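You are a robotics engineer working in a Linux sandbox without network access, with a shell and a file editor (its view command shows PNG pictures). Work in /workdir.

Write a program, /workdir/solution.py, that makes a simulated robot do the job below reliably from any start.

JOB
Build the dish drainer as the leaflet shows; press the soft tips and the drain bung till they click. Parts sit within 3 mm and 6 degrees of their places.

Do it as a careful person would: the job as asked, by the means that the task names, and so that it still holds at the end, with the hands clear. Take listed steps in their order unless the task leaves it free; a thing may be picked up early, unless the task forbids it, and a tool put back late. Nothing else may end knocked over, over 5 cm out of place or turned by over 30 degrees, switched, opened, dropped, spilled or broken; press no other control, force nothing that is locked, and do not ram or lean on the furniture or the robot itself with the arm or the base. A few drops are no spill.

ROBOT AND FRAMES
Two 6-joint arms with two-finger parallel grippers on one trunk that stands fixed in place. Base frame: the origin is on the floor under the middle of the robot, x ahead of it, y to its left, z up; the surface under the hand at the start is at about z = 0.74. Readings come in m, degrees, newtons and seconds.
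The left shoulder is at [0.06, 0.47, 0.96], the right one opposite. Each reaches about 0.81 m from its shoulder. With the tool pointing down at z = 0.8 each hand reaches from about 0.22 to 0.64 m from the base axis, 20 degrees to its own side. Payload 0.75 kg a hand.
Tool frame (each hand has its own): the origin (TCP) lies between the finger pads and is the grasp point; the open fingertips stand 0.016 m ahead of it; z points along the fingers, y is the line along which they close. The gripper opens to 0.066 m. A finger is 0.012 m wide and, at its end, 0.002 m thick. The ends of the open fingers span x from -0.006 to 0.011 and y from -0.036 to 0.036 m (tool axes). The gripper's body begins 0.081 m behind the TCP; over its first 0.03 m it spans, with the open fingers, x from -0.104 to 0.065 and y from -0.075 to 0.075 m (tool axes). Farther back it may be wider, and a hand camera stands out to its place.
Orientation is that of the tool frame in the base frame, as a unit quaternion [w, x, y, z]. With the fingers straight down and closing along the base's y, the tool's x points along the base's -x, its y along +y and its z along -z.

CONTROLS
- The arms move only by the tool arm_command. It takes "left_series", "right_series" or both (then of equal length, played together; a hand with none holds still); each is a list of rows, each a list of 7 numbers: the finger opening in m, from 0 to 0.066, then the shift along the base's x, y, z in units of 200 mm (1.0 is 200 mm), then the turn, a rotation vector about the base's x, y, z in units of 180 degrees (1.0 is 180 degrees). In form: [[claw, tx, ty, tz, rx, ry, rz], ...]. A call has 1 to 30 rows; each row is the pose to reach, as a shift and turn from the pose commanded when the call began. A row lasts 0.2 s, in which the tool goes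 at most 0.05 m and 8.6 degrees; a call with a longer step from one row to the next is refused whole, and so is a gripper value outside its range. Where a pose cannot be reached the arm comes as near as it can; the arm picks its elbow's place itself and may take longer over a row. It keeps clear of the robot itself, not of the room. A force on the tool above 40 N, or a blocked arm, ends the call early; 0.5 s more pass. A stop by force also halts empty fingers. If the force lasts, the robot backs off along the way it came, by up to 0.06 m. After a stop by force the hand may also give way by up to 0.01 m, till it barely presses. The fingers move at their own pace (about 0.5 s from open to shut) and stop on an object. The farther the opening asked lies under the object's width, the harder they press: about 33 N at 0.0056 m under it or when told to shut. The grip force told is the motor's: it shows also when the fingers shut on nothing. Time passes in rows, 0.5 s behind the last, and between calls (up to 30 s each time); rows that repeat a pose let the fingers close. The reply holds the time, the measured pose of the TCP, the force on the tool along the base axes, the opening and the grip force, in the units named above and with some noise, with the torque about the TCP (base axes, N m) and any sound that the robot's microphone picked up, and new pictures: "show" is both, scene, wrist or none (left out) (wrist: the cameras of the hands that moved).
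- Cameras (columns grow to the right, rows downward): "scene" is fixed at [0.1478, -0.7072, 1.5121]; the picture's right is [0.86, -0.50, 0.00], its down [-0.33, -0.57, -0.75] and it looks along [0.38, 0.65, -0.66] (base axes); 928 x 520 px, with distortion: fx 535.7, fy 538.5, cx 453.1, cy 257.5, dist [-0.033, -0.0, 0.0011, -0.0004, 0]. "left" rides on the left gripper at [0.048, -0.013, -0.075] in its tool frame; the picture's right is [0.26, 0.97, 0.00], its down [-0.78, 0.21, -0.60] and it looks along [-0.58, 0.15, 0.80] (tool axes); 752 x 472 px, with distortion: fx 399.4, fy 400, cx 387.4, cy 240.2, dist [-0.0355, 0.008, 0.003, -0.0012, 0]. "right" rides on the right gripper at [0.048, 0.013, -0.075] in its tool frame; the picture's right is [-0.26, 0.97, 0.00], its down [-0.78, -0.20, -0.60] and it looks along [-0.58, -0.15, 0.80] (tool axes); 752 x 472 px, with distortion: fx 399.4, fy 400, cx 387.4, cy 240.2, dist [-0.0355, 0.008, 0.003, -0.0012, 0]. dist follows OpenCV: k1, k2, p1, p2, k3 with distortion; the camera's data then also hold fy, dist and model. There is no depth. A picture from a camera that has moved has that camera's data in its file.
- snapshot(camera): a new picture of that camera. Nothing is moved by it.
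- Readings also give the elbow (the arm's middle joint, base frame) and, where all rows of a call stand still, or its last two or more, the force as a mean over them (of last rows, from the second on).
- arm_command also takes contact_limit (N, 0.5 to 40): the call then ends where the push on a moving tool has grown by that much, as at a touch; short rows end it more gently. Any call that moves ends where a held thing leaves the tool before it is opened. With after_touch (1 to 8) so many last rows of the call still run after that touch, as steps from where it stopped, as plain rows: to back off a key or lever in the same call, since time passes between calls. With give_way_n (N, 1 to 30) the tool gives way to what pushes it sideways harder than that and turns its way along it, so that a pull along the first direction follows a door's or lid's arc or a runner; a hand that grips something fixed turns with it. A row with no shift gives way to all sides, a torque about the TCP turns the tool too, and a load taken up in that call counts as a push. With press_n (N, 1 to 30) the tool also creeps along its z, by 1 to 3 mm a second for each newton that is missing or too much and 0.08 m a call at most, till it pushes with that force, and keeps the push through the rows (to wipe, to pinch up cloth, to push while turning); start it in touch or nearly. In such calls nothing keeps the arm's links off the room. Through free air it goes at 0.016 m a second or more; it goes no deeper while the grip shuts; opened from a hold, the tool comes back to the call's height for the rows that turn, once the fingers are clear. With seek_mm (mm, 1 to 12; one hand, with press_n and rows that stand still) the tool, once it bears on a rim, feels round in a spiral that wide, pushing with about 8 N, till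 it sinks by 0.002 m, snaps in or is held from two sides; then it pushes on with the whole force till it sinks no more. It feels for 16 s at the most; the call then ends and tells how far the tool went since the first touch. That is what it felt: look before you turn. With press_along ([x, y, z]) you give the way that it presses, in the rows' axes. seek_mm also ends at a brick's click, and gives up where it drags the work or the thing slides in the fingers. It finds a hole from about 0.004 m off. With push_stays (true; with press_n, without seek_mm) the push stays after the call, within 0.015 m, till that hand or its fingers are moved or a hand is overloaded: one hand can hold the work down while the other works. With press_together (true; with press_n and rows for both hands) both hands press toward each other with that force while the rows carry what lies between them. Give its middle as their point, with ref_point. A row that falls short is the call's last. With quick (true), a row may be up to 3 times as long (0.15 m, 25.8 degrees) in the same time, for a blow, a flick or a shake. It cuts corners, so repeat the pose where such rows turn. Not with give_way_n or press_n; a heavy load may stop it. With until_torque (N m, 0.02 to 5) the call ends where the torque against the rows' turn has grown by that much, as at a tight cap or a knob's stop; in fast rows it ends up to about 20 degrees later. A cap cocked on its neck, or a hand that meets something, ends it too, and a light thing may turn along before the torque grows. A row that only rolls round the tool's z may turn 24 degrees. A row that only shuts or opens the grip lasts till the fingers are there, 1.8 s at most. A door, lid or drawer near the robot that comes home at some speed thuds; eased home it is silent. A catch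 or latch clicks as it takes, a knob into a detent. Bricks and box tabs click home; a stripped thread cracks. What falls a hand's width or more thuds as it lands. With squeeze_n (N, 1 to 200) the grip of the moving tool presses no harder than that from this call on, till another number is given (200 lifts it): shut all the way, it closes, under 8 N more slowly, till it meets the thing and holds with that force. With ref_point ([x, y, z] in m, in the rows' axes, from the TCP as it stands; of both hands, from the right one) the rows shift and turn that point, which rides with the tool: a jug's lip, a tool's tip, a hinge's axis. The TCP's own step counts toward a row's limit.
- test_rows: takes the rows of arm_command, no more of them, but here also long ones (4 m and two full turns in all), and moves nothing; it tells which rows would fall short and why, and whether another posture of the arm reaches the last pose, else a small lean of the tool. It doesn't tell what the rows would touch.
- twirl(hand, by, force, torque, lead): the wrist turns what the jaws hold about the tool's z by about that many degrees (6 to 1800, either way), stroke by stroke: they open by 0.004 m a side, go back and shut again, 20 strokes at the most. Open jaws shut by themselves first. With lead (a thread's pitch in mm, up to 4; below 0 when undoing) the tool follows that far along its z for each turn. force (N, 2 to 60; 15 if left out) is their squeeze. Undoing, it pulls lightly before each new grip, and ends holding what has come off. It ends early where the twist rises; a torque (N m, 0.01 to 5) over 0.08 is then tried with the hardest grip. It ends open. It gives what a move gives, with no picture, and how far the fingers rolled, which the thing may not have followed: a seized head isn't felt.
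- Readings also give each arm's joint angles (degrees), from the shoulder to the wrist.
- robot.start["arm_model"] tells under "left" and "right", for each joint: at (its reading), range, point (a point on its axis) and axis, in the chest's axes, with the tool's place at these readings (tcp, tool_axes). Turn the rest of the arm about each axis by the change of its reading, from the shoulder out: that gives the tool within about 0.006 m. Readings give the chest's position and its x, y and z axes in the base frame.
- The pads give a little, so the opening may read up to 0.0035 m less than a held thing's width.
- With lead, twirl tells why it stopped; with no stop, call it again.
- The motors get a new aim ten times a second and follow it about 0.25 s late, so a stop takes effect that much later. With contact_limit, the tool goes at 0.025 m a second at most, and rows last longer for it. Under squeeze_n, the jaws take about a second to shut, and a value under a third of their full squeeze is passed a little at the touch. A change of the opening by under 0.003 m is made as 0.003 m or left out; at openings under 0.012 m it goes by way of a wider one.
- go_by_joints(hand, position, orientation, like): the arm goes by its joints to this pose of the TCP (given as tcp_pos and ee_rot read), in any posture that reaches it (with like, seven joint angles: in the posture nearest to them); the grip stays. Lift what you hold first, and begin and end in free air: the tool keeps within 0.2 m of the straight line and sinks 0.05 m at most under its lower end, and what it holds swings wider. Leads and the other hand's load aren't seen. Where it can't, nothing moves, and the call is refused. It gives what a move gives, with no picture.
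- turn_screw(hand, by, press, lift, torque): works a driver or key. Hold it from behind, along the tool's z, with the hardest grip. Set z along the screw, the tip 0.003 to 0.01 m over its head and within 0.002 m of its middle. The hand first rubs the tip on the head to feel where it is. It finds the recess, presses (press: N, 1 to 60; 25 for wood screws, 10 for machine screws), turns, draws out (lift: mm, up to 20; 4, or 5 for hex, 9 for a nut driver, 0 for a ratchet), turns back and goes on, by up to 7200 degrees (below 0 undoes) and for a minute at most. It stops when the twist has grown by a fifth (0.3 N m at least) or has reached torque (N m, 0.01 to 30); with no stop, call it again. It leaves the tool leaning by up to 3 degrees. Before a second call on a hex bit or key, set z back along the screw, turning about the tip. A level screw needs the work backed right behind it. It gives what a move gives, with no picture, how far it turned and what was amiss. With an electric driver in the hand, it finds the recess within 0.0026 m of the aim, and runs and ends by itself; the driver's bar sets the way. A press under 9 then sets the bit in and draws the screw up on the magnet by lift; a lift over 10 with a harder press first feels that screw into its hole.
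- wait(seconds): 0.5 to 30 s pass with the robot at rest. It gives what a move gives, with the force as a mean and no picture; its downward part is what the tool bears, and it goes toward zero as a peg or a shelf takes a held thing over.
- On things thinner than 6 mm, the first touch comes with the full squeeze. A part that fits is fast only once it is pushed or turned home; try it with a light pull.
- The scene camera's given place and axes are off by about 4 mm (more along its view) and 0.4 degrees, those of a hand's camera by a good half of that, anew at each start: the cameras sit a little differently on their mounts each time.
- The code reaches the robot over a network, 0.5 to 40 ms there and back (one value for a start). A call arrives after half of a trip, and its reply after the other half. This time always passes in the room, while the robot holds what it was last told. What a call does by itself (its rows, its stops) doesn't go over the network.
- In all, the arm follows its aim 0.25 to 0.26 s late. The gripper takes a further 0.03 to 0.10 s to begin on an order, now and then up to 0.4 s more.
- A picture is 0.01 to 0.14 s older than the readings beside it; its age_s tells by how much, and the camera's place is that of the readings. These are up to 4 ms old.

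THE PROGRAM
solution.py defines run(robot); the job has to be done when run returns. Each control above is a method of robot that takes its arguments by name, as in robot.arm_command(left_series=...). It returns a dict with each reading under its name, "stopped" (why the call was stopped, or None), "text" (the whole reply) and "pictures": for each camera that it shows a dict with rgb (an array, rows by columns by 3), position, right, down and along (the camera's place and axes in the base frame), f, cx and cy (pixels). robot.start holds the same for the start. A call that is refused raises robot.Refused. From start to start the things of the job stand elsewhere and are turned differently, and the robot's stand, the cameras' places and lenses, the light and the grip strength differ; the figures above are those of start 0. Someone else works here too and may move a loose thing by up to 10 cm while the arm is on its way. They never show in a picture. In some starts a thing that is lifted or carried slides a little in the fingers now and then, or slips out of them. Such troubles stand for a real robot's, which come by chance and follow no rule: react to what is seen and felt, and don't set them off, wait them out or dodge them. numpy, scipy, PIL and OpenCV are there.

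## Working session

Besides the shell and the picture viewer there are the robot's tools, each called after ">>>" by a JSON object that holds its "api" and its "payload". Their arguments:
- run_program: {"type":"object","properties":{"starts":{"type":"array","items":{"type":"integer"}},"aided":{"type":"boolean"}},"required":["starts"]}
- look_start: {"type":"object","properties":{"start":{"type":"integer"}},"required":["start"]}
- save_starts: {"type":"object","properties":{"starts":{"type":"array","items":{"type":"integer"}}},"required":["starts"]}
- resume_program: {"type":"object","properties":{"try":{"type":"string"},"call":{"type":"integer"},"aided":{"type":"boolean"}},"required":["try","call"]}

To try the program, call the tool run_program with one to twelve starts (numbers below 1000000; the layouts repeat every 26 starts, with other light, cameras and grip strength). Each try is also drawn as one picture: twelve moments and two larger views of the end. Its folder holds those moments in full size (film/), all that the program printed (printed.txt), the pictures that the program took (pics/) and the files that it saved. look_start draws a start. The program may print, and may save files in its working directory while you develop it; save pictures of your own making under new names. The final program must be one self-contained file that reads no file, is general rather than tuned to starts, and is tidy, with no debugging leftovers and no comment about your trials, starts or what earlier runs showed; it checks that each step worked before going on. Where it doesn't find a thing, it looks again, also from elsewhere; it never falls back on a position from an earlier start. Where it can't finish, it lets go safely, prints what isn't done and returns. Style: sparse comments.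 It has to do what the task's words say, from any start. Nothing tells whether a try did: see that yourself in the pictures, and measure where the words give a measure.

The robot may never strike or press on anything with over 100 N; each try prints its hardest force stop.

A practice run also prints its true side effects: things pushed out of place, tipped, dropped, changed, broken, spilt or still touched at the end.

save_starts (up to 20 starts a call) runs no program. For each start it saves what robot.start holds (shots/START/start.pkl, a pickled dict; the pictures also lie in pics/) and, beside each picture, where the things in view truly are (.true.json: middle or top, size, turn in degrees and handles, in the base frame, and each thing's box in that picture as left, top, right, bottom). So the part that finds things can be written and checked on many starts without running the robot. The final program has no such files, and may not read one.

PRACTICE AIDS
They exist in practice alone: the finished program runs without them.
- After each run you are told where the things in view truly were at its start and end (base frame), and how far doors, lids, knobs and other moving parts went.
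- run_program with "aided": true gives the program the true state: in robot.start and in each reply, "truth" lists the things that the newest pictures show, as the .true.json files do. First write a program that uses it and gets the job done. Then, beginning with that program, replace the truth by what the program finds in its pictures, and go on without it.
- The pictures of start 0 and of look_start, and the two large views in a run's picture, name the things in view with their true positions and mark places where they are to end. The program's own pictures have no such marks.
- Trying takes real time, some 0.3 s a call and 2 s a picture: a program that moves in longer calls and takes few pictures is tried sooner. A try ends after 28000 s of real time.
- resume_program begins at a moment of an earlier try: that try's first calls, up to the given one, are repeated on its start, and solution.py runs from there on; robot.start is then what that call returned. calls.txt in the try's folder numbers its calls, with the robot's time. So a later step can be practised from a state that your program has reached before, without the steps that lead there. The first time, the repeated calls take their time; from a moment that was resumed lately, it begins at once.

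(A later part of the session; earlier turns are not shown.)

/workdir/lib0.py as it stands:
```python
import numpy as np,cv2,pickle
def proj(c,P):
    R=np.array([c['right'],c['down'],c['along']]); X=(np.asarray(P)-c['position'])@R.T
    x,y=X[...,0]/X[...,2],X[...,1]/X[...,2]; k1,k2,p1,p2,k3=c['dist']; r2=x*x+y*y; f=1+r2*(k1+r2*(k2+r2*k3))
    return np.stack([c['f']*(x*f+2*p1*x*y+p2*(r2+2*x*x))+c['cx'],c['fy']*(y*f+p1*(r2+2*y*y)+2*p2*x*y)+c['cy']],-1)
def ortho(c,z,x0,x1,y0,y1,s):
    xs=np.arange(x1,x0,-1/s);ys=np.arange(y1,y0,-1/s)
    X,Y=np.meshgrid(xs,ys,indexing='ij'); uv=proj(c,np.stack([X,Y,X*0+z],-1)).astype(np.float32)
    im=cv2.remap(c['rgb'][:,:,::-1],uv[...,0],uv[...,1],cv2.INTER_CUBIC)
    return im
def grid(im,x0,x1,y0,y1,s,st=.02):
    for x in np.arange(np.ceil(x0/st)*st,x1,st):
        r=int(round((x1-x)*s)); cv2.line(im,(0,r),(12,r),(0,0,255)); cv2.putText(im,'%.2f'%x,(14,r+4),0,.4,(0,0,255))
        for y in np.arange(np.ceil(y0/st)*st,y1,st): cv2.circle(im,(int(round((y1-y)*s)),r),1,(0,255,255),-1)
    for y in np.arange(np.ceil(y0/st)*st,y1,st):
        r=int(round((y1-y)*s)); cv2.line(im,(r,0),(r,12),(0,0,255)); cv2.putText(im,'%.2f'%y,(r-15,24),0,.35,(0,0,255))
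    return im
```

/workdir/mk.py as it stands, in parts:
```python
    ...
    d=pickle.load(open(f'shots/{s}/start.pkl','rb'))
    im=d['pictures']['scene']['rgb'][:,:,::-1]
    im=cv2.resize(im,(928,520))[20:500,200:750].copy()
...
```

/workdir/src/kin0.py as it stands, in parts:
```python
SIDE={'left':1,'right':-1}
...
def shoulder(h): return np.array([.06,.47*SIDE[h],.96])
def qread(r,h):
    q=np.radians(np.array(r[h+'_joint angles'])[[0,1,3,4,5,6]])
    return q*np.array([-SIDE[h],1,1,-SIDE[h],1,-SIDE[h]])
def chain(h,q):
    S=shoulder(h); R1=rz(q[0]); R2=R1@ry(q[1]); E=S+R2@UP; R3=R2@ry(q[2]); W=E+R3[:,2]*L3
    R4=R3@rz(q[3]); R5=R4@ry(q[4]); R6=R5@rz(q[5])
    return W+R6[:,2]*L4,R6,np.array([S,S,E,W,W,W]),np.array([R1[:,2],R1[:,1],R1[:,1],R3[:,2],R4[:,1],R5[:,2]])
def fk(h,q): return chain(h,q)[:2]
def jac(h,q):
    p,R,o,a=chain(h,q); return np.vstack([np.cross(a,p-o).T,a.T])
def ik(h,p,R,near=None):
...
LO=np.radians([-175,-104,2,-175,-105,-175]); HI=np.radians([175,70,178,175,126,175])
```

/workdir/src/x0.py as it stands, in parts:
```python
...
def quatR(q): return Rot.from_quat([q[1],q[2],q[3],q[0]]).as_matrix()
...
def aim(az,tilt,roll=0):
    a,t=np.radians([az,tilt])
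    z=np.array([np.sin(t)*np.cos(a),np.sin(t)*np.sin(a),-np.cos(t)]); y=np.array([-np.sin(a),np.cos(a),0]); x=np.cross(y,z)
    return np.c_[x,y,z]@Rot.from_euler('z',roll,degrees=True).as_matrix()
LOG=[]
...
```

View /workdir/v/a.png

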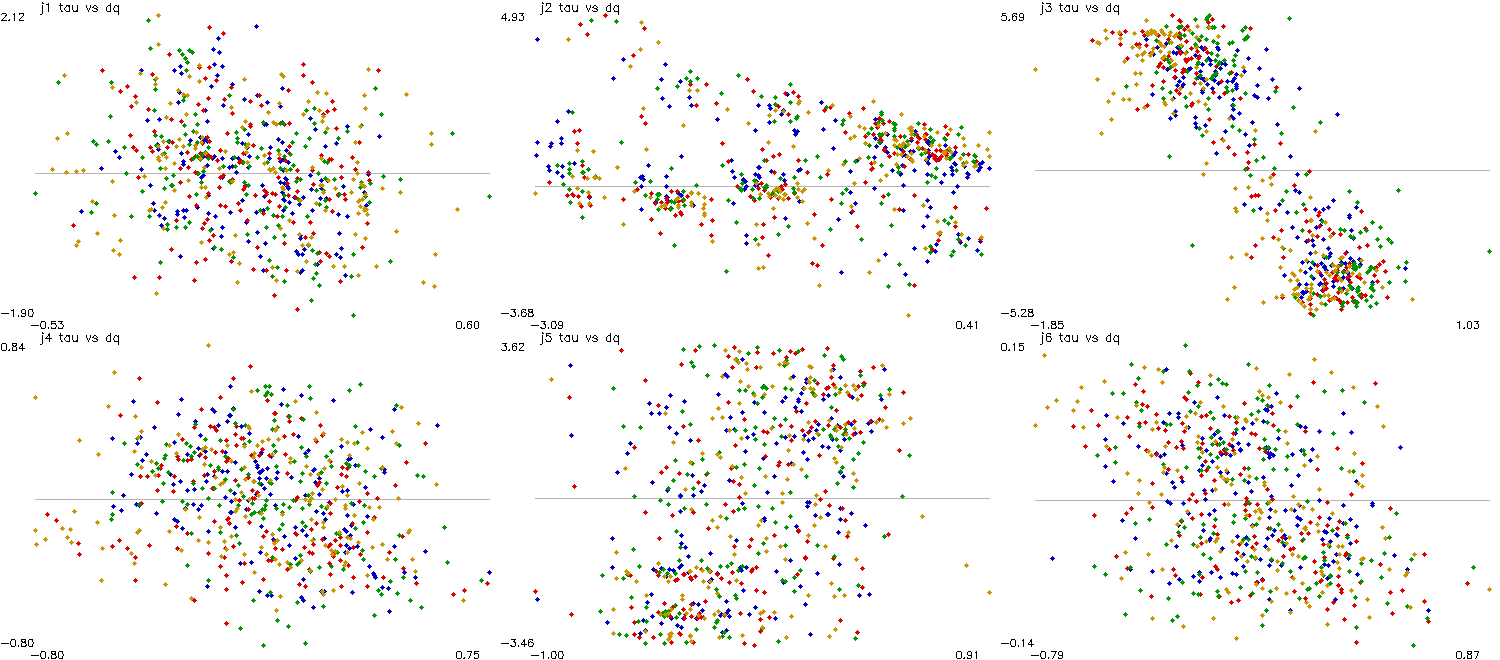

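```bash
cd /workdir; cat > src/arm0.py <<'E'
SAG=np.radians([0,.15,.10,.6,.35,0]); DB0=np.radians([.14,.50,.45,.15,.26,.14]); DBL=np.radians([0,.07,.01,0,0,0])
def gravity(h,q):
    p,R,o,a=chain(h,q); S,E,W=o[0],o[2],o[3]; G=W+R[:,2]*.09
    g=lambda c,j:-np.cross(a[j],c-o[j])[2]*9.81
    return np.array([0,g((S+E)/2,1)+g((E+W)/2,1)*1.2+g(G,1)*.9,g((E+W)/2,2)*1.2+g(G,2)*.9,g(G,3)*.9,g(G,4)*.9,0])
def band(h,q):
    T=gravity(h,q); return q-SAG*T,DB0+DBL*np.abs(T)
class Arm:
    def __init__(s,robot,h):
        s.r,s.h=robot,h; s.w=.066; s.take(robot.start); s.qc=band(h,s.q)[0]
    def take(s,r):
        s.last=r; q=qread(r,s.h); s.p=np.array(r[s.h+'_tcp_pos']); s.R=quatR(r[s.h+'_ee_rot'])
        J=jac(s.h,q); p,R=fk(s.h,q); W=np.r_[[1/1e-4]*3,[1/1.5e-3]*3]
        e=np.r_[s.p-p,Rot.from_matrix(s.R@R.T).as_rotvec()]
        s.q=q+np.linalg.lstsq(np.vstack([J*W[:,None],np.eye(6)/8e-4]),np.r_[e*W,np.zeros(6)],rcond=None)[0]
    def send(s,cmds,**k):
        p0,R0=fk(s.h,s.qc); rows=[]
        for c in cmds:
            p,R=fk(s.h,c); rows.append([float(v) for v in (s.w,*((p-p0)/.2),*(Rot.from_matrix(R@R0.T).as_rotvec()/np.pi))])
        q0=s.q; r=s.r.arm_command(**{s.h+'_series':rows},**k); s.qc=cmds[-1]; s.take(r)
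        LOG.append(dict(r,hand=s.h,qc=s.qc.copy(),q=s.q.copy()))
        return r
    def go(s,qt,step=1.,**k):
        p0,R0=fk(s.h,s.q); p1,R1=fk(s.h,qt); d=qt-s.q
        mid,db=band(s.h,qt); sg=np.clip(d/np.radians(.05),-1,1); goal=mid+db*sg
        n=1
        while True:
            cm=[s.qc+(goal-s.qc)*i/n for i in range(n+1)]; P=[fk(s.h,c) for c in cm]
            if all(np.linalg.norm(a[0]-b[0])<.045*step and Rot.from_matrix(a[1]@b[1].T).magnitude()<.145*step for a,b in zip(P,P[1:])): break
            n+=1
        cm=cm[1:]; q0=s.q
        while len(cm)>30: s.send(cm[:30]); cm=cm[30:]
        r=s.send(cm,**k)
        mid,db=band(s.h,s.q); mv=np.abs(s.q-q0)>np.radians(.3)
        est=np.where(mv,mid+db*np.sign(s.q-q0),np.clip(s.qc,mid-db,mid+db))
        s.qc=s.qc+.5*(est-s.qc)
        return r
E
cat src/x0.py src/kin0.py src/arm0.py > solution.py; cat >> solution.py <<'E'
def run(robot):
    np.set_printoptions(precision=1,suppress=True,linewidth=170)
    rng=np.random.default_rng(1)
    A={h:Arm(robot,h) for h in SIDE}
    for h in SIDE: A[h].go(ik(h,np.array([.36,.36*SIDE[h],1.05]),aim(0,0),A[h].q))
    LOG.append(dict(robot.snapshot(camera='scene'),hand=None))
    for h in SIDE:
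        a=A[h]; S=shoulder(h); n=0
        for group in (0,1):
            poses=[]
            while len(poses)<(16 if group==0 else 14):
                tgt=np.array([.53,0.,.76])+rng.uniform(-1,1,3)*[.06,.1,0]
                az=np.degrees(np.arctan2(*(tgt-S)[1::-1]))+rng.uniform(-45,45)
                if group==0: R=aim(az,rng.uniform(-25,30),rng.uniform(-70,70))
                else: R=aim(az,rng.uniform(15,70),SIDE[h]*rng.uniform(120,200))
                look=R@np.array([-.66,.15*SIDE[h],.74]); cam=tgt-look*rng.uniform(.17,.32)
                p=cam-R@np.array([.048,-.013*SIDE[h],-.075])
                q=ik(h,p,R)
                if q is None or (q<LO+.1).any() or (q>HI-.1).any() or q[4]<.3 or q[2]<.4 or abs(q[3])>1.5: continue
                pts=p+np.array([[0,0,.016],[-.11,0,-.1],[.065,0,-.08],[0,.075,-.08],[0,-.075,-.08]])@R.T
                if pts[:,2].min()<.885 or pts[:,0].max()>.72: continue
                if group==1 and np.sign(q[5])!=SIDE[h]: continue
                poses.append(q)
            while poses:
                i=int(np.argmin([np.abs(q-a.q).max() for q in poses])); q=poses.pop(i)
                lowest=lambda q:(lambda p,R:(p+np.array([[0,0,.016],[-.11,0,-.1],[.065,0,-.08],[0,.075,-.08],[0,-.075,-.08]])@R.T)[:,2].min())(*fk(h,q))
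                if min(lowest(a.q+(q-a.q)*t) for t in np.linspace(0,1,12))<.88: a.go((a.q+q)/2-[0,.2,0,0,0,0])
                a.w=.066 if n%3==0 else (.0 if n%3==1 else .02)
                r=a.go(q); e1=(fk(h,a.q)[0]-fk(h,q)[0])*1e3
                r=a.send([a.qc],show='wrist'); n+=1
                print(h[0],np.degrees(q),e1,(fk(h,a.q)[0]-fk(h,q)[0])*1e3,r['stopped'])
        a.go(a.q-[0,.2,0,0,0,0])
        a.go(ik(h,np.array([.36,.36*SIDE[h],1.05]),aim(0,0)))
    a=A['left']
    for i in range(6): r=a.send([a.qc]); print(a.p*1e3,np.degrees(a.q))
    for i in range(4): r=robot.wait(seconds=.5); a.take(r); print('w',a.p*1e3,np.degrees(a.q))
    pickle.dump(LOG,open('log.pkl','wb'))
E
```

```text
(no output)
```

>>> {"api": "run_program", "payload": {"starts": [0,3,18]}}

```text
start 0: the program ran to its end; ended at 149 s after 139 calls; force stops 0; side effects: none; picture: runs/006_start0/film.png
truly, at the start (base frame, m): plate hoop middle [0.518, 0.368, 0.798], turned -90.0 degrees; plate hoop middle [0.518, 0.332, 0.798], turned -90.0 degrees; plate hoop middle [0.518, 0.296, 0.798], turned -90.0 degrees; plate hoop middle [0.518, 0.26, 0.798], turned -90.0 degrees; plate hoop middle [0.518, 0.224, 0.798], turned -90.0 degrees; plate hoop middle [0.518, 0.188, 0.798], turned -90.0 degrees; bamboo peg middle [0.533, -0.202, 0.802], turned 90.0 degrees; bamboo peg middle [0.533, -0.252, 0.802], turned 90.0 degrees; bamboo peg middle [0.533, -0.302, 0.802], turned 90.0 degrees; bamboo peg middle [0.533, -0.352, 0.802], turned 90.0 degrees; white cutlery cup middle [0.629, -0.431, 0.788], turned -73.0 degrees; teal cutlery cup middle [0.659, -0.251, 0.794], turned 108.0 degrees; orange cup divider middle [0.658, 0.293, 0.803], turned -90.0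 degrees; soft peg tip middle [0.361, -0.361, 0.75], turned -105.0 degrees; soft peg tip middle [0.397, -0.266, 0.75], turned -93.0 degrees; soft peg tip middle [0.48, -0.232, 0.762], turned 151.0 degrees
truly, at the end (base frame, m): plate hoop middle [0.518, 0.368, 0.798], turned -90.0 degrees; plate hoop middle [0.518, 0.332, 0.798], turned -90.0 degrees; plate hoop middle [0.518, 0.188, 0.798], turned -90.0 degrees; bamboo peg middle [0.533, -0.202, 0.802], turned 90.0 degrees; bamboo peg middle [0.533, -0.252, 0.802], turned 90.0 degrees; bamboo peg middle [0.533, -0.302, 0.802], turned 90.0 degrees; bamboo peg middle [0.533, -0.352, 0.802], turned 90.0 degrees; white cutlery cup middle [0.629, -0.431, 0.788], turned -73.0 degrees; teal cutlery cup middle [0.659, -0.251, 0.794], turned 108.0 degrees; orange cup divider middle [0.658, 0.293, 0.803], turned -90.0 degrees; soft peg tip middle [0.361, -0.361, 0.75], turned -105.0 degrees; soft peg tip middle [0.397, -0.266, 0.75], turned -93.0 degrees; soft peg tip middle [0.48, -0.232, 0.762], turned 151.0 degrees; soft peg tip middle [0.561, -0.289, 0.762], turned -173.0 degrees; orange drain bung middle [0.665, 0.089, 0.761], turned -81.0 degrees
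  0.3] [ 0.  -0.6  0.3] None
r [58.5 47.5 45.5 -1.7 90.3 22.6] [1.2 0.4 0.4] [1.3 0.9 0.4] None
r [48.9 52.7 33.  -4.  99.7 -5.4] [ 1.8 -0.4  1.3] [ 2.  -0.3  1.7] None
r [ 46.5  49.   44.5  -5.3 106.7 -13. ] [-0.1  0.7  1.3] [-1.4 -0.6  2.4] None
r [ 49.5  47.6  45.5   2.6  93.7 -10.4] [-2.2  2.3 -0.6] [-2.3  2.3 -0.5] None
r [ 37.   46.3  40.3  -6.2 103.1 -35.5] [ 0.9 -0.1  0.1] [ 1.2 -0.7  0.8] None
r [ 41.8  51.6  37.9  -6.8 101.2 -54.5] [ 0.4 -0.1  1.5] [0.6 0.3 1.2] None
r [ 44.1  37.9  61.5  -1.9  83.6 -39.1] [-0.9  0.  -0.7] [-1.2 -0.1 -1. ] None
r [ 33.6  31.2  74.9   2.2  71.1 -55. ] [-0.   1.3 -0. ] [-0.1  0.5 -0.7] None
r [  30.1   47.    46.8    4.9   80.3 -101. ] [ 0.3 -0.  -1.9] [ 0.7  0.2 -1.8] None
r [  46.6   53.4   44.   -26.8   49.9 -123.2] [ 0.   0.7 -0.2] [0.1 1.  0. ] None
r [  45.    43.9   49.9  -27.3   48.  -139. ] [1.3 0.5 2.5] [1.3 0.5 2.7] None
r [  44.8   44.6   64.6  -36.5   27.4 -139.4] [-0.9 -0.6 -1. ] [-1.  -0.6 -1.7] None
r [  48.9   36.    75.1  -23.2   17.5 -142.3] [ 1.2 -0.3 -0.8] [ 0.6 -0.3 -0.8] None
r [  39.9   27.2   85.   -24.2   22.6 -153.4] [-0.2  0.7 -1.3] [-0.6  0.  -1.1] None
r [  50.1   29.8   75.5  -26.8   39.9 -150.4] [-0.9 -0.2 -1. ] [-0.5 -0.1 -0.9] None
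r [  29.6   29.9   87.    -8.7   22.  -134. ] [-0.2  0.6 -0.1] [-0.1 -0.  -0.3] None
r [  31.1   24.    85.7  -22.8   28.1 -125.2] [ 0.8 -1.2 -0.1] [ 0.5 -1.3  0.3] None
r [  38.    27.5   81.2  -36.    30.3 -122.8] [-1.1 -0.7 -0.6] [-0.4 -0.5 -0.3] None
r [  22.1   30.6   78.2    6.1   38.2 -137. ] [-0.1  0.7  0.5] [0.8 1.2 0.1] None
r [  22.    42.    56.7   16.6   55.  -160.4] [-0.4 -0.8  0.5] [ 0.1 -0.2  0.9] None
r [  34.7   37.9   66.7    7.2   41.  -166.3] [0.8 1.2 0.6] [0.8 1.4 0.4] None
r [ 56.9  24.9  92.7 -71.6  40.4 -74.5] [ 0.5  2.3 -0.4] [0.1 2.5 0.1] None
r [ 52.9  31.5  83.8 -41.3  43.2 -54.9] [-0.5 -1.  -0.8] [-0.1 -0.6 -0.7] None
[ 356.9  360.8 1051.7] [-20.2  -8.1 100.8   0.1  87.3 -20.5]
[ 356.9  360.8 1051.7] [-20.2  -8.1 100.8   0.1  87.3 -20.5]
[ 356.9  360.8 1051.7] [-20.2  -8.1 100.8   0.1  87.3 -20.5]
[ 356.8  360.9 1051.7] [-20.2  -8.2 100.8   0.1  87.3 -20.5]
[ 356.8  360.9 1051.7] [-20.2  -8.2 100.8   0.1  87.3 -20.5]
[ 356.8  360.9 1051.7] [-20.2  -8.2 100.8   0.1  87.3 -20.5]
w [ 356.8  360.9 1051.7] [-20.2  -8.2 100.8   0.1  87.3 -20.5]
w [ 356.8  360.9 1051.8] [-20.2  -8.2 100.8   0.1  87.3 -20.5]
w [ 356.8  360.9 1051.8] [-20.2  -8.2 100.8   0.1  87.3 -20.5]
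w [ 356.8  360.9 1051.8] [-20.2  -8.2 100.8   0.1  87.3 -20.5]

start 3: the program ran to its end; ended at 145 s after 138 calls; force stops 0; side effects: none; picture: runs/006_start3/film.png
truly, at the start (base frame, m): plate hoop middle [0.518, 0.368, 0.798], turned -90.0 degrees; plate hoop middle [0.518, 0.332, 0.798], turned -90.0 degrees; plate hoop middle [0.518, 0.296, 0.798], turned -90.0 degrees; plate hoop middle [0.518, 0.26, 0.798], turned -90.0 degrees; plate hoop middle [0.518, 0.224, 0.798], turned -90.0 degrees; plate hoop middle [0.518, 0.188, 0.798], turned -90.0 degrees; bamboo peg middle [0.533, -0.202, 0.802], turned 90.0 degrees; bamboo peg middle [0.533, -0.252, 0.802], turned 90.0 degrees; bamboo peg middle [0.533, -0.302, 0.802], turned 90.0 degrees; bamboo peg middle [0.533, -0.352, 0.802], turned 90.0 degrees; white cutlery cup middle [0.719, -0.273, 0.794], turned 73.0 degrees; teal cutlery cup middle [0.71, -0.355, 0.794], turned -142.0 degrees; orange cup divider middle [0.658, 0.293, 0.803], turned -90.0 degrees; soft peg tip middle [0.588, -0.382, 0.762], turned 25.0 degrees; soft peg tip middle [0.396, 0.0, 0.75], turned -24.0 degrees; soft peg tip middle [0.502, -0.216, 0.762], turned 87.0 degrees
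truly, at the end (base frame, m): plate hoop middle [0.518, 0.368, 0.798], turned -90.0 degrees; plate hoop middle [0.518, 0.332, 0.798], turned -90.0 degrees; plate hoop middle [0.518, 0.296, 0.798], turned -90.0 degrees; plate hoop middle [0.518, 0.26, 0.798], turned -90.0 degrees; plate hoop middle [0.518, 0.224, 0.798], turned -90.0 degrees; plate hoop middle [0.518, 0.188, 0.798], turned -90.0 degrees; bamboo peg middle [0.533, -0.202, 0.802], turned 90.0 degrees; bamboo peg middle [0.533, -0.252, 0.802], turned 90.0 degrees; bamboo peg middle [0.533, -0.302, 0.802], turned 90.0 degrees; bamboo peg middle [0.533, -0.352, 0.802], turned 90.0 degrees; white cutlery cup middle [0.719, -0.273, 0.794], turned 73.0 degrees; teal cutlery cup middle [0.71, -0.355, 0.794], turned -142.0 degrees; orange cup divider middle [0.658, 0.293, 0.803], turned -90.0 degrees; soft peg tip middle [0.588, -0.382, 0.762], turned 25.0 degrees; soft peg tip middle [0.396, 0.0, 0.75], turned -24.0 degrees; soft peg tip middle [0.502, -0.216, 0.762], turned 87.0 degrees
.2] [2.  0.8 1.9] None
r [58.5 47.5 45.5 -1.7 90.3 22.6] [-0.3 -0.8  0.9] [-0.3 -0.5  0.7] None
r [48.9 52.7 33.  -4.  99.7 -5.4] [-0.2 -0.5  0.5] [ 0.1 -0.7  0.6] None
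r [ 46.5  49.   44.5  -5.3 106.7 -13. ] [-1.1 -1.8 -0.3] [-1.2 -1.9 -0.2] None
r [ 49.5  47.6  45.5   2.6  93.7 -10.4] [-0.7  1.7  0.9] [-0.8  2.4  1.2] None
r [ 37.   46.3  40.3  -6.2 103.1 -35.5] [1.5 1.4 0.1] [1.4 1.1 0.9] None
r [ 41.8  51.6  37.9  -6.8 101.2 -54.5] [ 1.3 -0.4  0.4] [ 1.5  0.2 -0.2] None
r [ 44.1  37.9  61.5  -1.9  83.6 -39.1] [-1.2 -1.6 -2.6] [-1.4 -1.6 -2.5] None
r [ 33.6  31.2  74.9   2.2  71.1 -55. ] [-0.9 -0.4  0.8] [-1.1 -1.1  0.9] None
r [  30.1   47.    46.8    4.9   80.3 -101. ] [0.4 0.8 0.9] [0.6 0.7 0.9] None
r [  46.6   53.4   44.   -26.8   49.9 -123.2] [-1.3 -1.1 -5.2] [-1.  -0.5 -4.9] None
r [  45.    43.9   49.9  -27.3   48.  -139. ] [ 1.4 -2.4  2.1] [ 1.5 -2.9  1.8] None
r [  44.8   44.6   64.6  -36.5   27.4 -139.4] [-0.4  0.   0.4] [-0.8 -0.3 -1.3] None
r [  48.9   36.    75.1  -23.2   17.5 -142.3] [-1.1 -0.4 -2. ] [-1.6 -0.5 -2.3] None
r [  39.9   27.2   85.   -24.2   22.6 -153.4] [ 1.1 -0.8 -0.2] [ 0.7 -1.6 -0.8] None
r [  50.1   29.8   75.5  -26.8   39.9 -150.4] [1.2 1.  1.7] [0.9 1.5 1.7] None
r [  29.6   29.9   87.    -8.7   22.  -134. ] [-1.1  1.5  1.2] [-1.   1.1  1.3] None
r [  31.1   24.    85.7  -22.8   28.1 -125.2] [-0.6  0.7  2.2] [-0.6  0.1  2.9] None
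r [  38.    27.5   81.2  -36.    30.3 -122.8] [ 0.3 -0.   0.6] [0.4 0.1 0.7] None
r [  22.1   30.6   78.2    6.1   38.2 -137. ] [ 0.3 -0.3  1.7] [ 0.2 -0.2  1.7] None
r [  22.    42.    56.7   16.6   55.  -160.4] [-0.8 -0.4  0.3] [-0.5 -0.1  0.3] None
r [  34.7   37.9   66.7    7.2   41.  -166.3] [ 1.  -0.7 -2.1] [ 0.8 -0.4 -1.9] None
r [ 56.9  24.9  92.7 -71.6  40.4 -74.5] [-2.4  1.7 -3.6] [-2.4  2.1 -3.2] None
r [ 52.9  31.5  83.8 -41.3  43.2 -54.9] [1.5 0.1 2.1] [ 1.7 -0.3  1.7] None
[ 356.9  361.9 1051.2] [-19.9  -8.4 101.1  -0.2  86.9 -20. ]
[ 356.9  361.9 1051.2] [-19.9  -8.4 101.1  -0.2  86.9 -20. ]
[ 356.9  361.9 1051.2] [-19.9  -8.4 101.1  -0.2  86.9 -20. ]
[ 356.9  361.9 1051.2] [-19.9  -8.4 101.1  -0.2  86.9 -20. ]
[ 356.8  361.9 1051.3] [-19.9  -8.4 101.1  -0.2  87.  -20. ]
[ 356.8  362.  1051.3] [-19.9  -8.4 101.1  -0.2  87.  -20. ]
w [ 356.8  362.  1051.3] [-19.9  -8.4 101.1  -0.2  87.  -20. ]
w [ 356.8  362.  1051.3] [-19.9  -8.4 101.1  -0.2  87.  -20. ]
w [ 356.8  362.  1051.4] [-19.9  -8.4 101.1  -0.2  87.  -20. ]
w [ 356.8  362.  1051.4] [-19.9  -8.4 101.1  -0.2  87.  -20. ]

start 18: the program ran to its end; ended at 147 s after 139 calls; force stops 0; side effects: none; picture: runs/006_start18/film.png
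truly, at the start (base frame, m): plate hoop middle [0.568, 0.418, 0.798], turned -90.0 degrees; plate hoop middle [0.568, 0.382, 0.798], turned -90.0 degrees; plate hoop middle [0.568, 0.346, 0.798], turned -90.0 degrees; plate hoop middle [0.568, 0.31, 0.798], turned -90.0 degrees; plate hoop middle [0.568, 0.274, 0.798], turned -90.0 degrees; plate hoop middle [0.568, 0.238, 0.798], turned -90.0 degrees; bamboo peg middle [0.583, -0.152, 0.802], turned 90.0 degrees; bamboo peg middle [0.583, -0.202, 0.802], turned 90.0 degrees; bamboo peg middle [0.583, -0.252, 0.802], turned 90.0 degrees; bamboo peg middle [0.583, -0.302, 0.802], turned 90.0 degrees; white cutlery cup middle [0.76, -0.258, 0.794], turned 6.0 degrees; teal cutlery cup middle [0.725, -0.119, 0.794], turned -9.0 degrees; orange cup divider middle [0.708, 0.343, 0.803], turned -90.0 degrees; soft peg tip middle [0.551, -0.242, 0.762], turned -159.0 degrees; soft peg tip middle [0.626, -0.254, 0.762], turned 178.0 degrees; soft peg tip middle [0.494, -0.264, 0.762], turned 14.0 degrees
truly, at the end (base frame, m): plate hoop middle [0.568, 0.418, 0.798], turned -90.0 degrees; plate hoop middle [0.568, 0.382, 0.798], turned -90.0 degrees; plate hoop middle [0.568, 0.346, 0.798], turned -90.0 degrees; plate hoop middle [0.568, 0.31, 0.798], turned -90.0 degrees; plate hoop middle [0.568, 0.274, 0.798], turned -90.0 degrees; plate hoop middle [0.568, 0.238, 0.798], turned -90.0 degrees; bamboo peg middle [0.583, -0.152, 0.802], turned 90.0 degrees; bamboo peg middle [0.583, -0.202, 0.802], turned 90.0 degrees; bamboo peg middle [0.583, -0.252, 0.802], turned 90.0 degrees; bamboo peg middle [0.583, -0.302, 0.802], turned 90.0 degrees; white cutlery cup middle [0.76, -0.258, 0.794], turned 6.0 degrees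; teal cutlery cup middle [0.725, -0.119, 0.794], turned -9.0 degrees; orange cup divider middle [0.708, 0.343, 0.803], turned -90.0 degrees; soft peg tip middle [0.551, -0.242, 0.762], turned -159.0 degrees; soft peg tip middle [0.494, -0.264, 0.762], turned 14.0 degrees; soft peg tip middle [0.493, -0.189, 0.762], turned 88.0 degrees
.7] [ 0.5  1.4 -0.6] None
r [58.5 47.5 45.5 -1.7 90.3 22.6] [0.2 0.5 0.6] [0.1 0.9 0.6] None
r [48.9 52.7 33.  -4.  99.7 -5.4] [0.9 0.1 2.6] [1.  0.3 2.7] None
r [ 46.5  49.   44.5  -5.3 106.7 -13. ] [-2.   0.2  6.4] [-2.5 -0.8  7.1] None
r [ 49.5  47.6  45.5   2.6  93.7 -10.4] [ 1.8 -3.5 -1.6] [ 1.8 -2.1 -1.4] None
r [ 37.   46.3  40.3  -6.2 103.1 -35.5] [ 1.   1.  -2.2] [ 1.5  0.5 -1.2] None
r [ 41.8  51.6  37.9  -6.8 101.2 -54.5] [0.6 1.6 0.1] [0.5 2.  0.1] None
r [ 44.1  37.9  61.5  -1.9  83.6 -39.1] [ 2.2  0.1 -0.2] [ 1.9  0.  -0.6] None
r [ 33.6  31.2  74.9   2.2  71.1 -55. ] [ 1.2  0.7 -1.2] [ 0.9  0.3 -1.5] None
r [  30.1   47.    46.8    4.9   80.3 -101. ] [-3.1 -1.6  0.4] [-2.9 -1.3  0.5] None
r [  46.6   53.4   44.   -26.8   49.9 -123.2] [-2.4  0.9 -1. ] [-1.9  1.7 -1.1] None
r [  45.    43.9   49.9  -27.3   48.  -139. ] [-0.7  1.2 -0.4] [-1.   0.9 -1. ] None
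r [  44.8   44.6   64.6  -36.5   27.4 -139.4] [-1.6  0.6  0.9] [-1.9  0.1 -0.8] None
r [  48.9   36.    75.1  -23.2   17.5 -142.3] [-1.   1.3 -0.7] [-1.6  1.3 -1.2] None
r [  39.9   27.2   85.   -24.2   22.6 -153.4] [-1.1  0.4 -0.6] [-1.1 -0.6 -0.9] None
r [  50.1   29.8   75.5  -26.8   39.9 -150.4] [ 0.6 -2.7 -1.8] [ 0.6 -2.5 -1.7] None
r [  29.6   29.9   87.    -8.7   22.  -134. ] [ 4.   1.9 -2.3] [ 4.   0.8 -3.7] None
r [  31.1   24.    85.7  -22.8   28.1 -125.2] [ 0.7 -0.1  0. ] [0.4 0.2 0.8] None
r [  38.    27.5   81.2  -36.    30.3 -122.8] [ 0.1  1.1 -1.1] [ 0.5  1.2 -1.1] None
r [  22.1   30.6   78.2    6.1   38.2 -137. ] [0.8 0.  2. ] [0.9 0.3 1.9] None
r [  22.    42.    56.7   16.6   55.  -160.4] [-1.3 -0.8 -0.1] [-0.9 -0.2  0.5] None
r [  34.7   37.9   66.7    7.2   41.  -166.3] [-2.2  1.3  2.5] [-2.4  1.5  2.7] None
r [ 56.9  24.9  92.7 -71.6  40.4 -74.5] [ 1.3  0.6 -1.8] [ 1.   0.5 -0.9] None
r [ 52.9  31.5  83.8 -41.3  43.2 -54.9] [-1.  -1.  -1.1] [-1.2 -1.3 -2. ] None
[ 355.9  357.6 1054.7] [-20.8  -8.2 100.3  -0.1  87.7 -21.1]
[ 355.9  357.6 1054.8] [-20.8  -8.2 100.3  -0.1  87.7 -21.1]
[ 355.9  357.6 1054.8] [-20.8  -8.2 100.3  -0.1  87.7 -21.1]
[ 355.9  357.6 1054.8] [-20.8  -8.2 100.3  -0.1  87.7 -21.1]
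[ 355.9  357.6 1054.8] [-20.8  -8.2 100.3  -0.1  87.7 -21.1]
[ 355.9  357.6 1054.8] [-20.8  -8.2 100.3  -0.1  87.7 -21.1]
w [ 355.8  357.6 1054.9] [-20.8  -8.2 100.3  -0.1  87.7 -21.1]
w [ 355.8  357.6 1054.9] [-20.8  -8.2 100.3  -0.1  87.7 -21.1]
w [ 355.8  357.6 1054.9] [-20.8  -8.2 100.3  -0.1  87.7 -21.1]
w [ 355.8  357.6 1055. ] [-20.8  -8.2 100.3  -0.1  87.7 -21.1]
```

```bash
cd /workdir; cat > t5.py <<'E'
from lib0 import *
L=[r for r in pickle.load(open('runs/006_start0/log.pkl','rb')) if r.get('pictures') and r['hand']]
def circ(c,r,n=24): a=np.linspace(0,2*np.pi,n); return np.array(c)+np.c_[np.cos(a),np.sin(a),0*a]*r
M=[circ((.596,.123-.052*k,.776),.009) for k in range(4)]+[circ((x,.127-.032*k,.772),.0065) for k in range(6) for x in(.46,.55)]+[circ((.448,-.105,.768),.01)]
ims=[]
for i in (0,4,9,17,20,25,31,40,52):
    r=L[i]; c=r['pictures'][r['hand']]; im=cv2.convertScaleAbs(c['rgb'][:,:,::-1],alpha=1.5)
    for m in M: cv2.polylines(im,[np.round(proj(c,m)).astype(np.int32)],False,(0,255,255))
    cv2.putText(im,str(i),(5,20),0,.7,(0,0,255),2); ims.append(cv2.resize(im,None,fx=.75,fy=.75,interpolation=cv2.INTER_AREA))
cv2.imwrite('v/a.png',np.vstack([np.hstack(ims[i:i+3]) for i in(0,3,6)]))
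E
python3 t5.py
```

```text
(no output)
```

View /workdir/v/a.png

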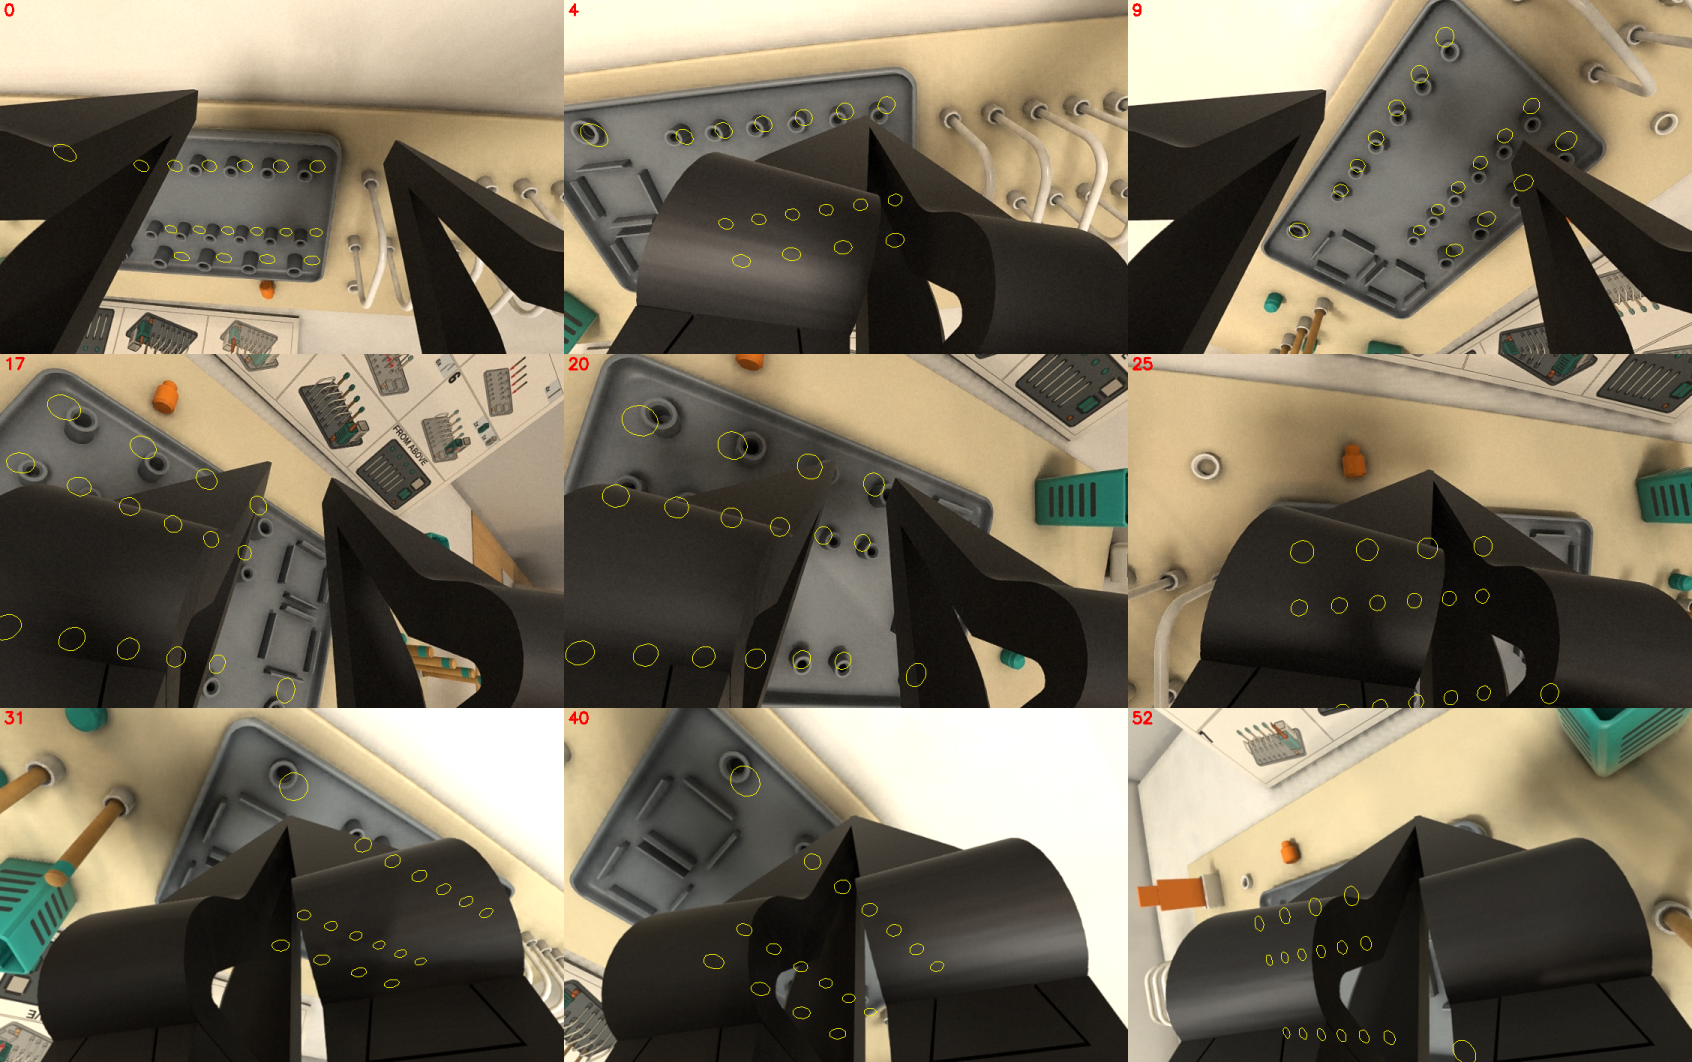

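```bash
cd /workdir; python3 - <<'E'
import cv2,numpy as np
P='runs/004_start0/pics/'
def crop(n,x,y,w,h,g=2.5):
    im=cv2.rotate(cv2.imread(P+n+'.png'),cv2.ROTATE_180)[y:y+h,x:x+w]
    im=cv2.resize(im,(560,420),interpolation=cv2.INTER_CUBIC)
    return cv2.convertScaleAbs(im,alpha=g)
a=[crop('014_right',300,290,200,150),crop('014_right',130,30,200,150),crop('014_right',280,40,320,240),
crop('015_right',200,245,240,180),crop('020_left',570,340,176,132),crop('016_right',440,330,186,140,1.4)]
cv2.imwrite('v/a.png',np.vstack([np.hstack(a[:3]),np.hstack(a[3:])]))
E
```

```text
(no output)
```

View /workdir/v/a.png

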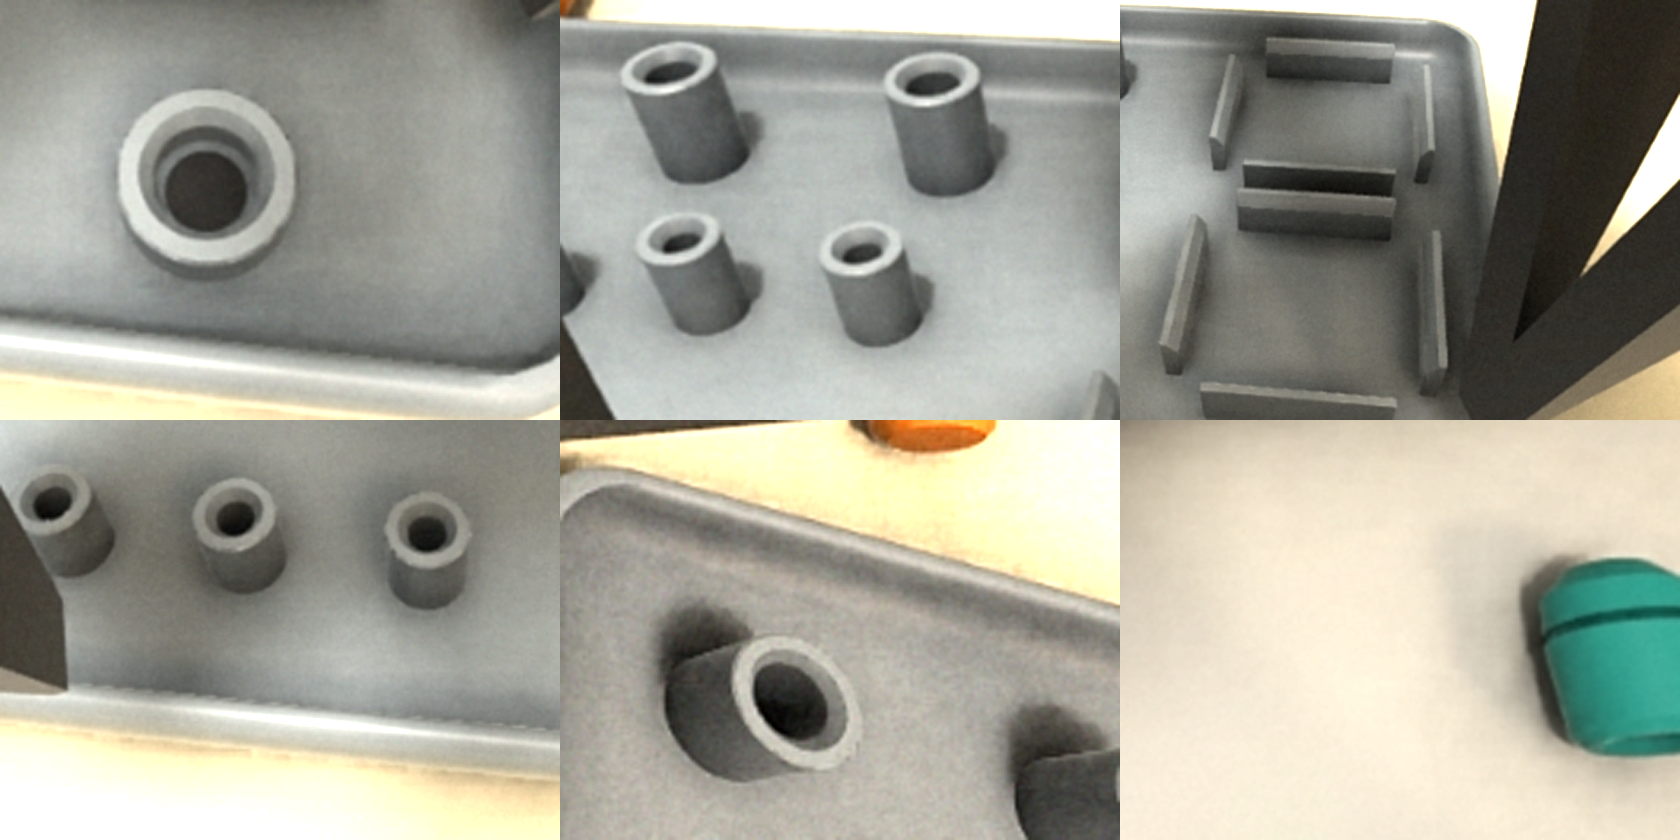

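```bash
cd /workdir; cat > t6.py <<'E'
from lib0 import *
L=[r for r in pickle.load(open('runs/006_start0/log.pkl','rb')) if r.get('pictures') and r['hand']]
ims=[]
for k in (0,2,1):
    S=[r for i,r in enumerate(L) if r['hand']=='left' and i%3==k]
    print([r['left_width'] for r in S])
    im=np.mean([r['pictures']['left']['rgb'][:,:,::-1] for r in S],0)
    im=(255*np.clip(im/110,0,1)**.6).astype(np.uint8)
    im=cv2.resize(im,None,fx=1.2,fy=1.2,interpolation=cv2.INTER_CUBIC)
    for x in range(0,752,50):
        cv2.putText(im,str(x),(int(x*1.2)-10,10),0,.35,(0,0,255))
        for y in range(0,472,50): cv2.circle(im,(int(x*1.2),int(y*1.2)),1,(0,0,255),-1); cv2.putText(im,str(y),(0,int(y*1.2)),0,.35,(0,0,255))
    ims.append(im)
ims.append(cv2.resize(cv2.convertScaleAbs(cv2.imread('shots/4/pics/000_scene.png')[0:330,400:928],alpha=3),ims[0].shape[1::-1],interpolation=cv2.INTER_CUBIC))
cv2.imwrite('v/a.png',np.vstack([np.hstack(ims[:2]),np.hstack(ims[2:])]))
E
python3 t6.py
```

```text
[0.0659, 0.0655, 0.0659, 0.0659, 0.0659, 0.0659, 0.0655, 0.0659, 0.0659, 0.0659]
[0.0199, 0.0199, 0.0199, 0.0199, 0.0199, 0.0199, 0.0199, 0.0199, 0.0199, 0.0199]
[0.0, 0.0, 0.0, 0.0, 0.0, 0.0, 0.0, 0.0, 0.0, 0.0]
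```

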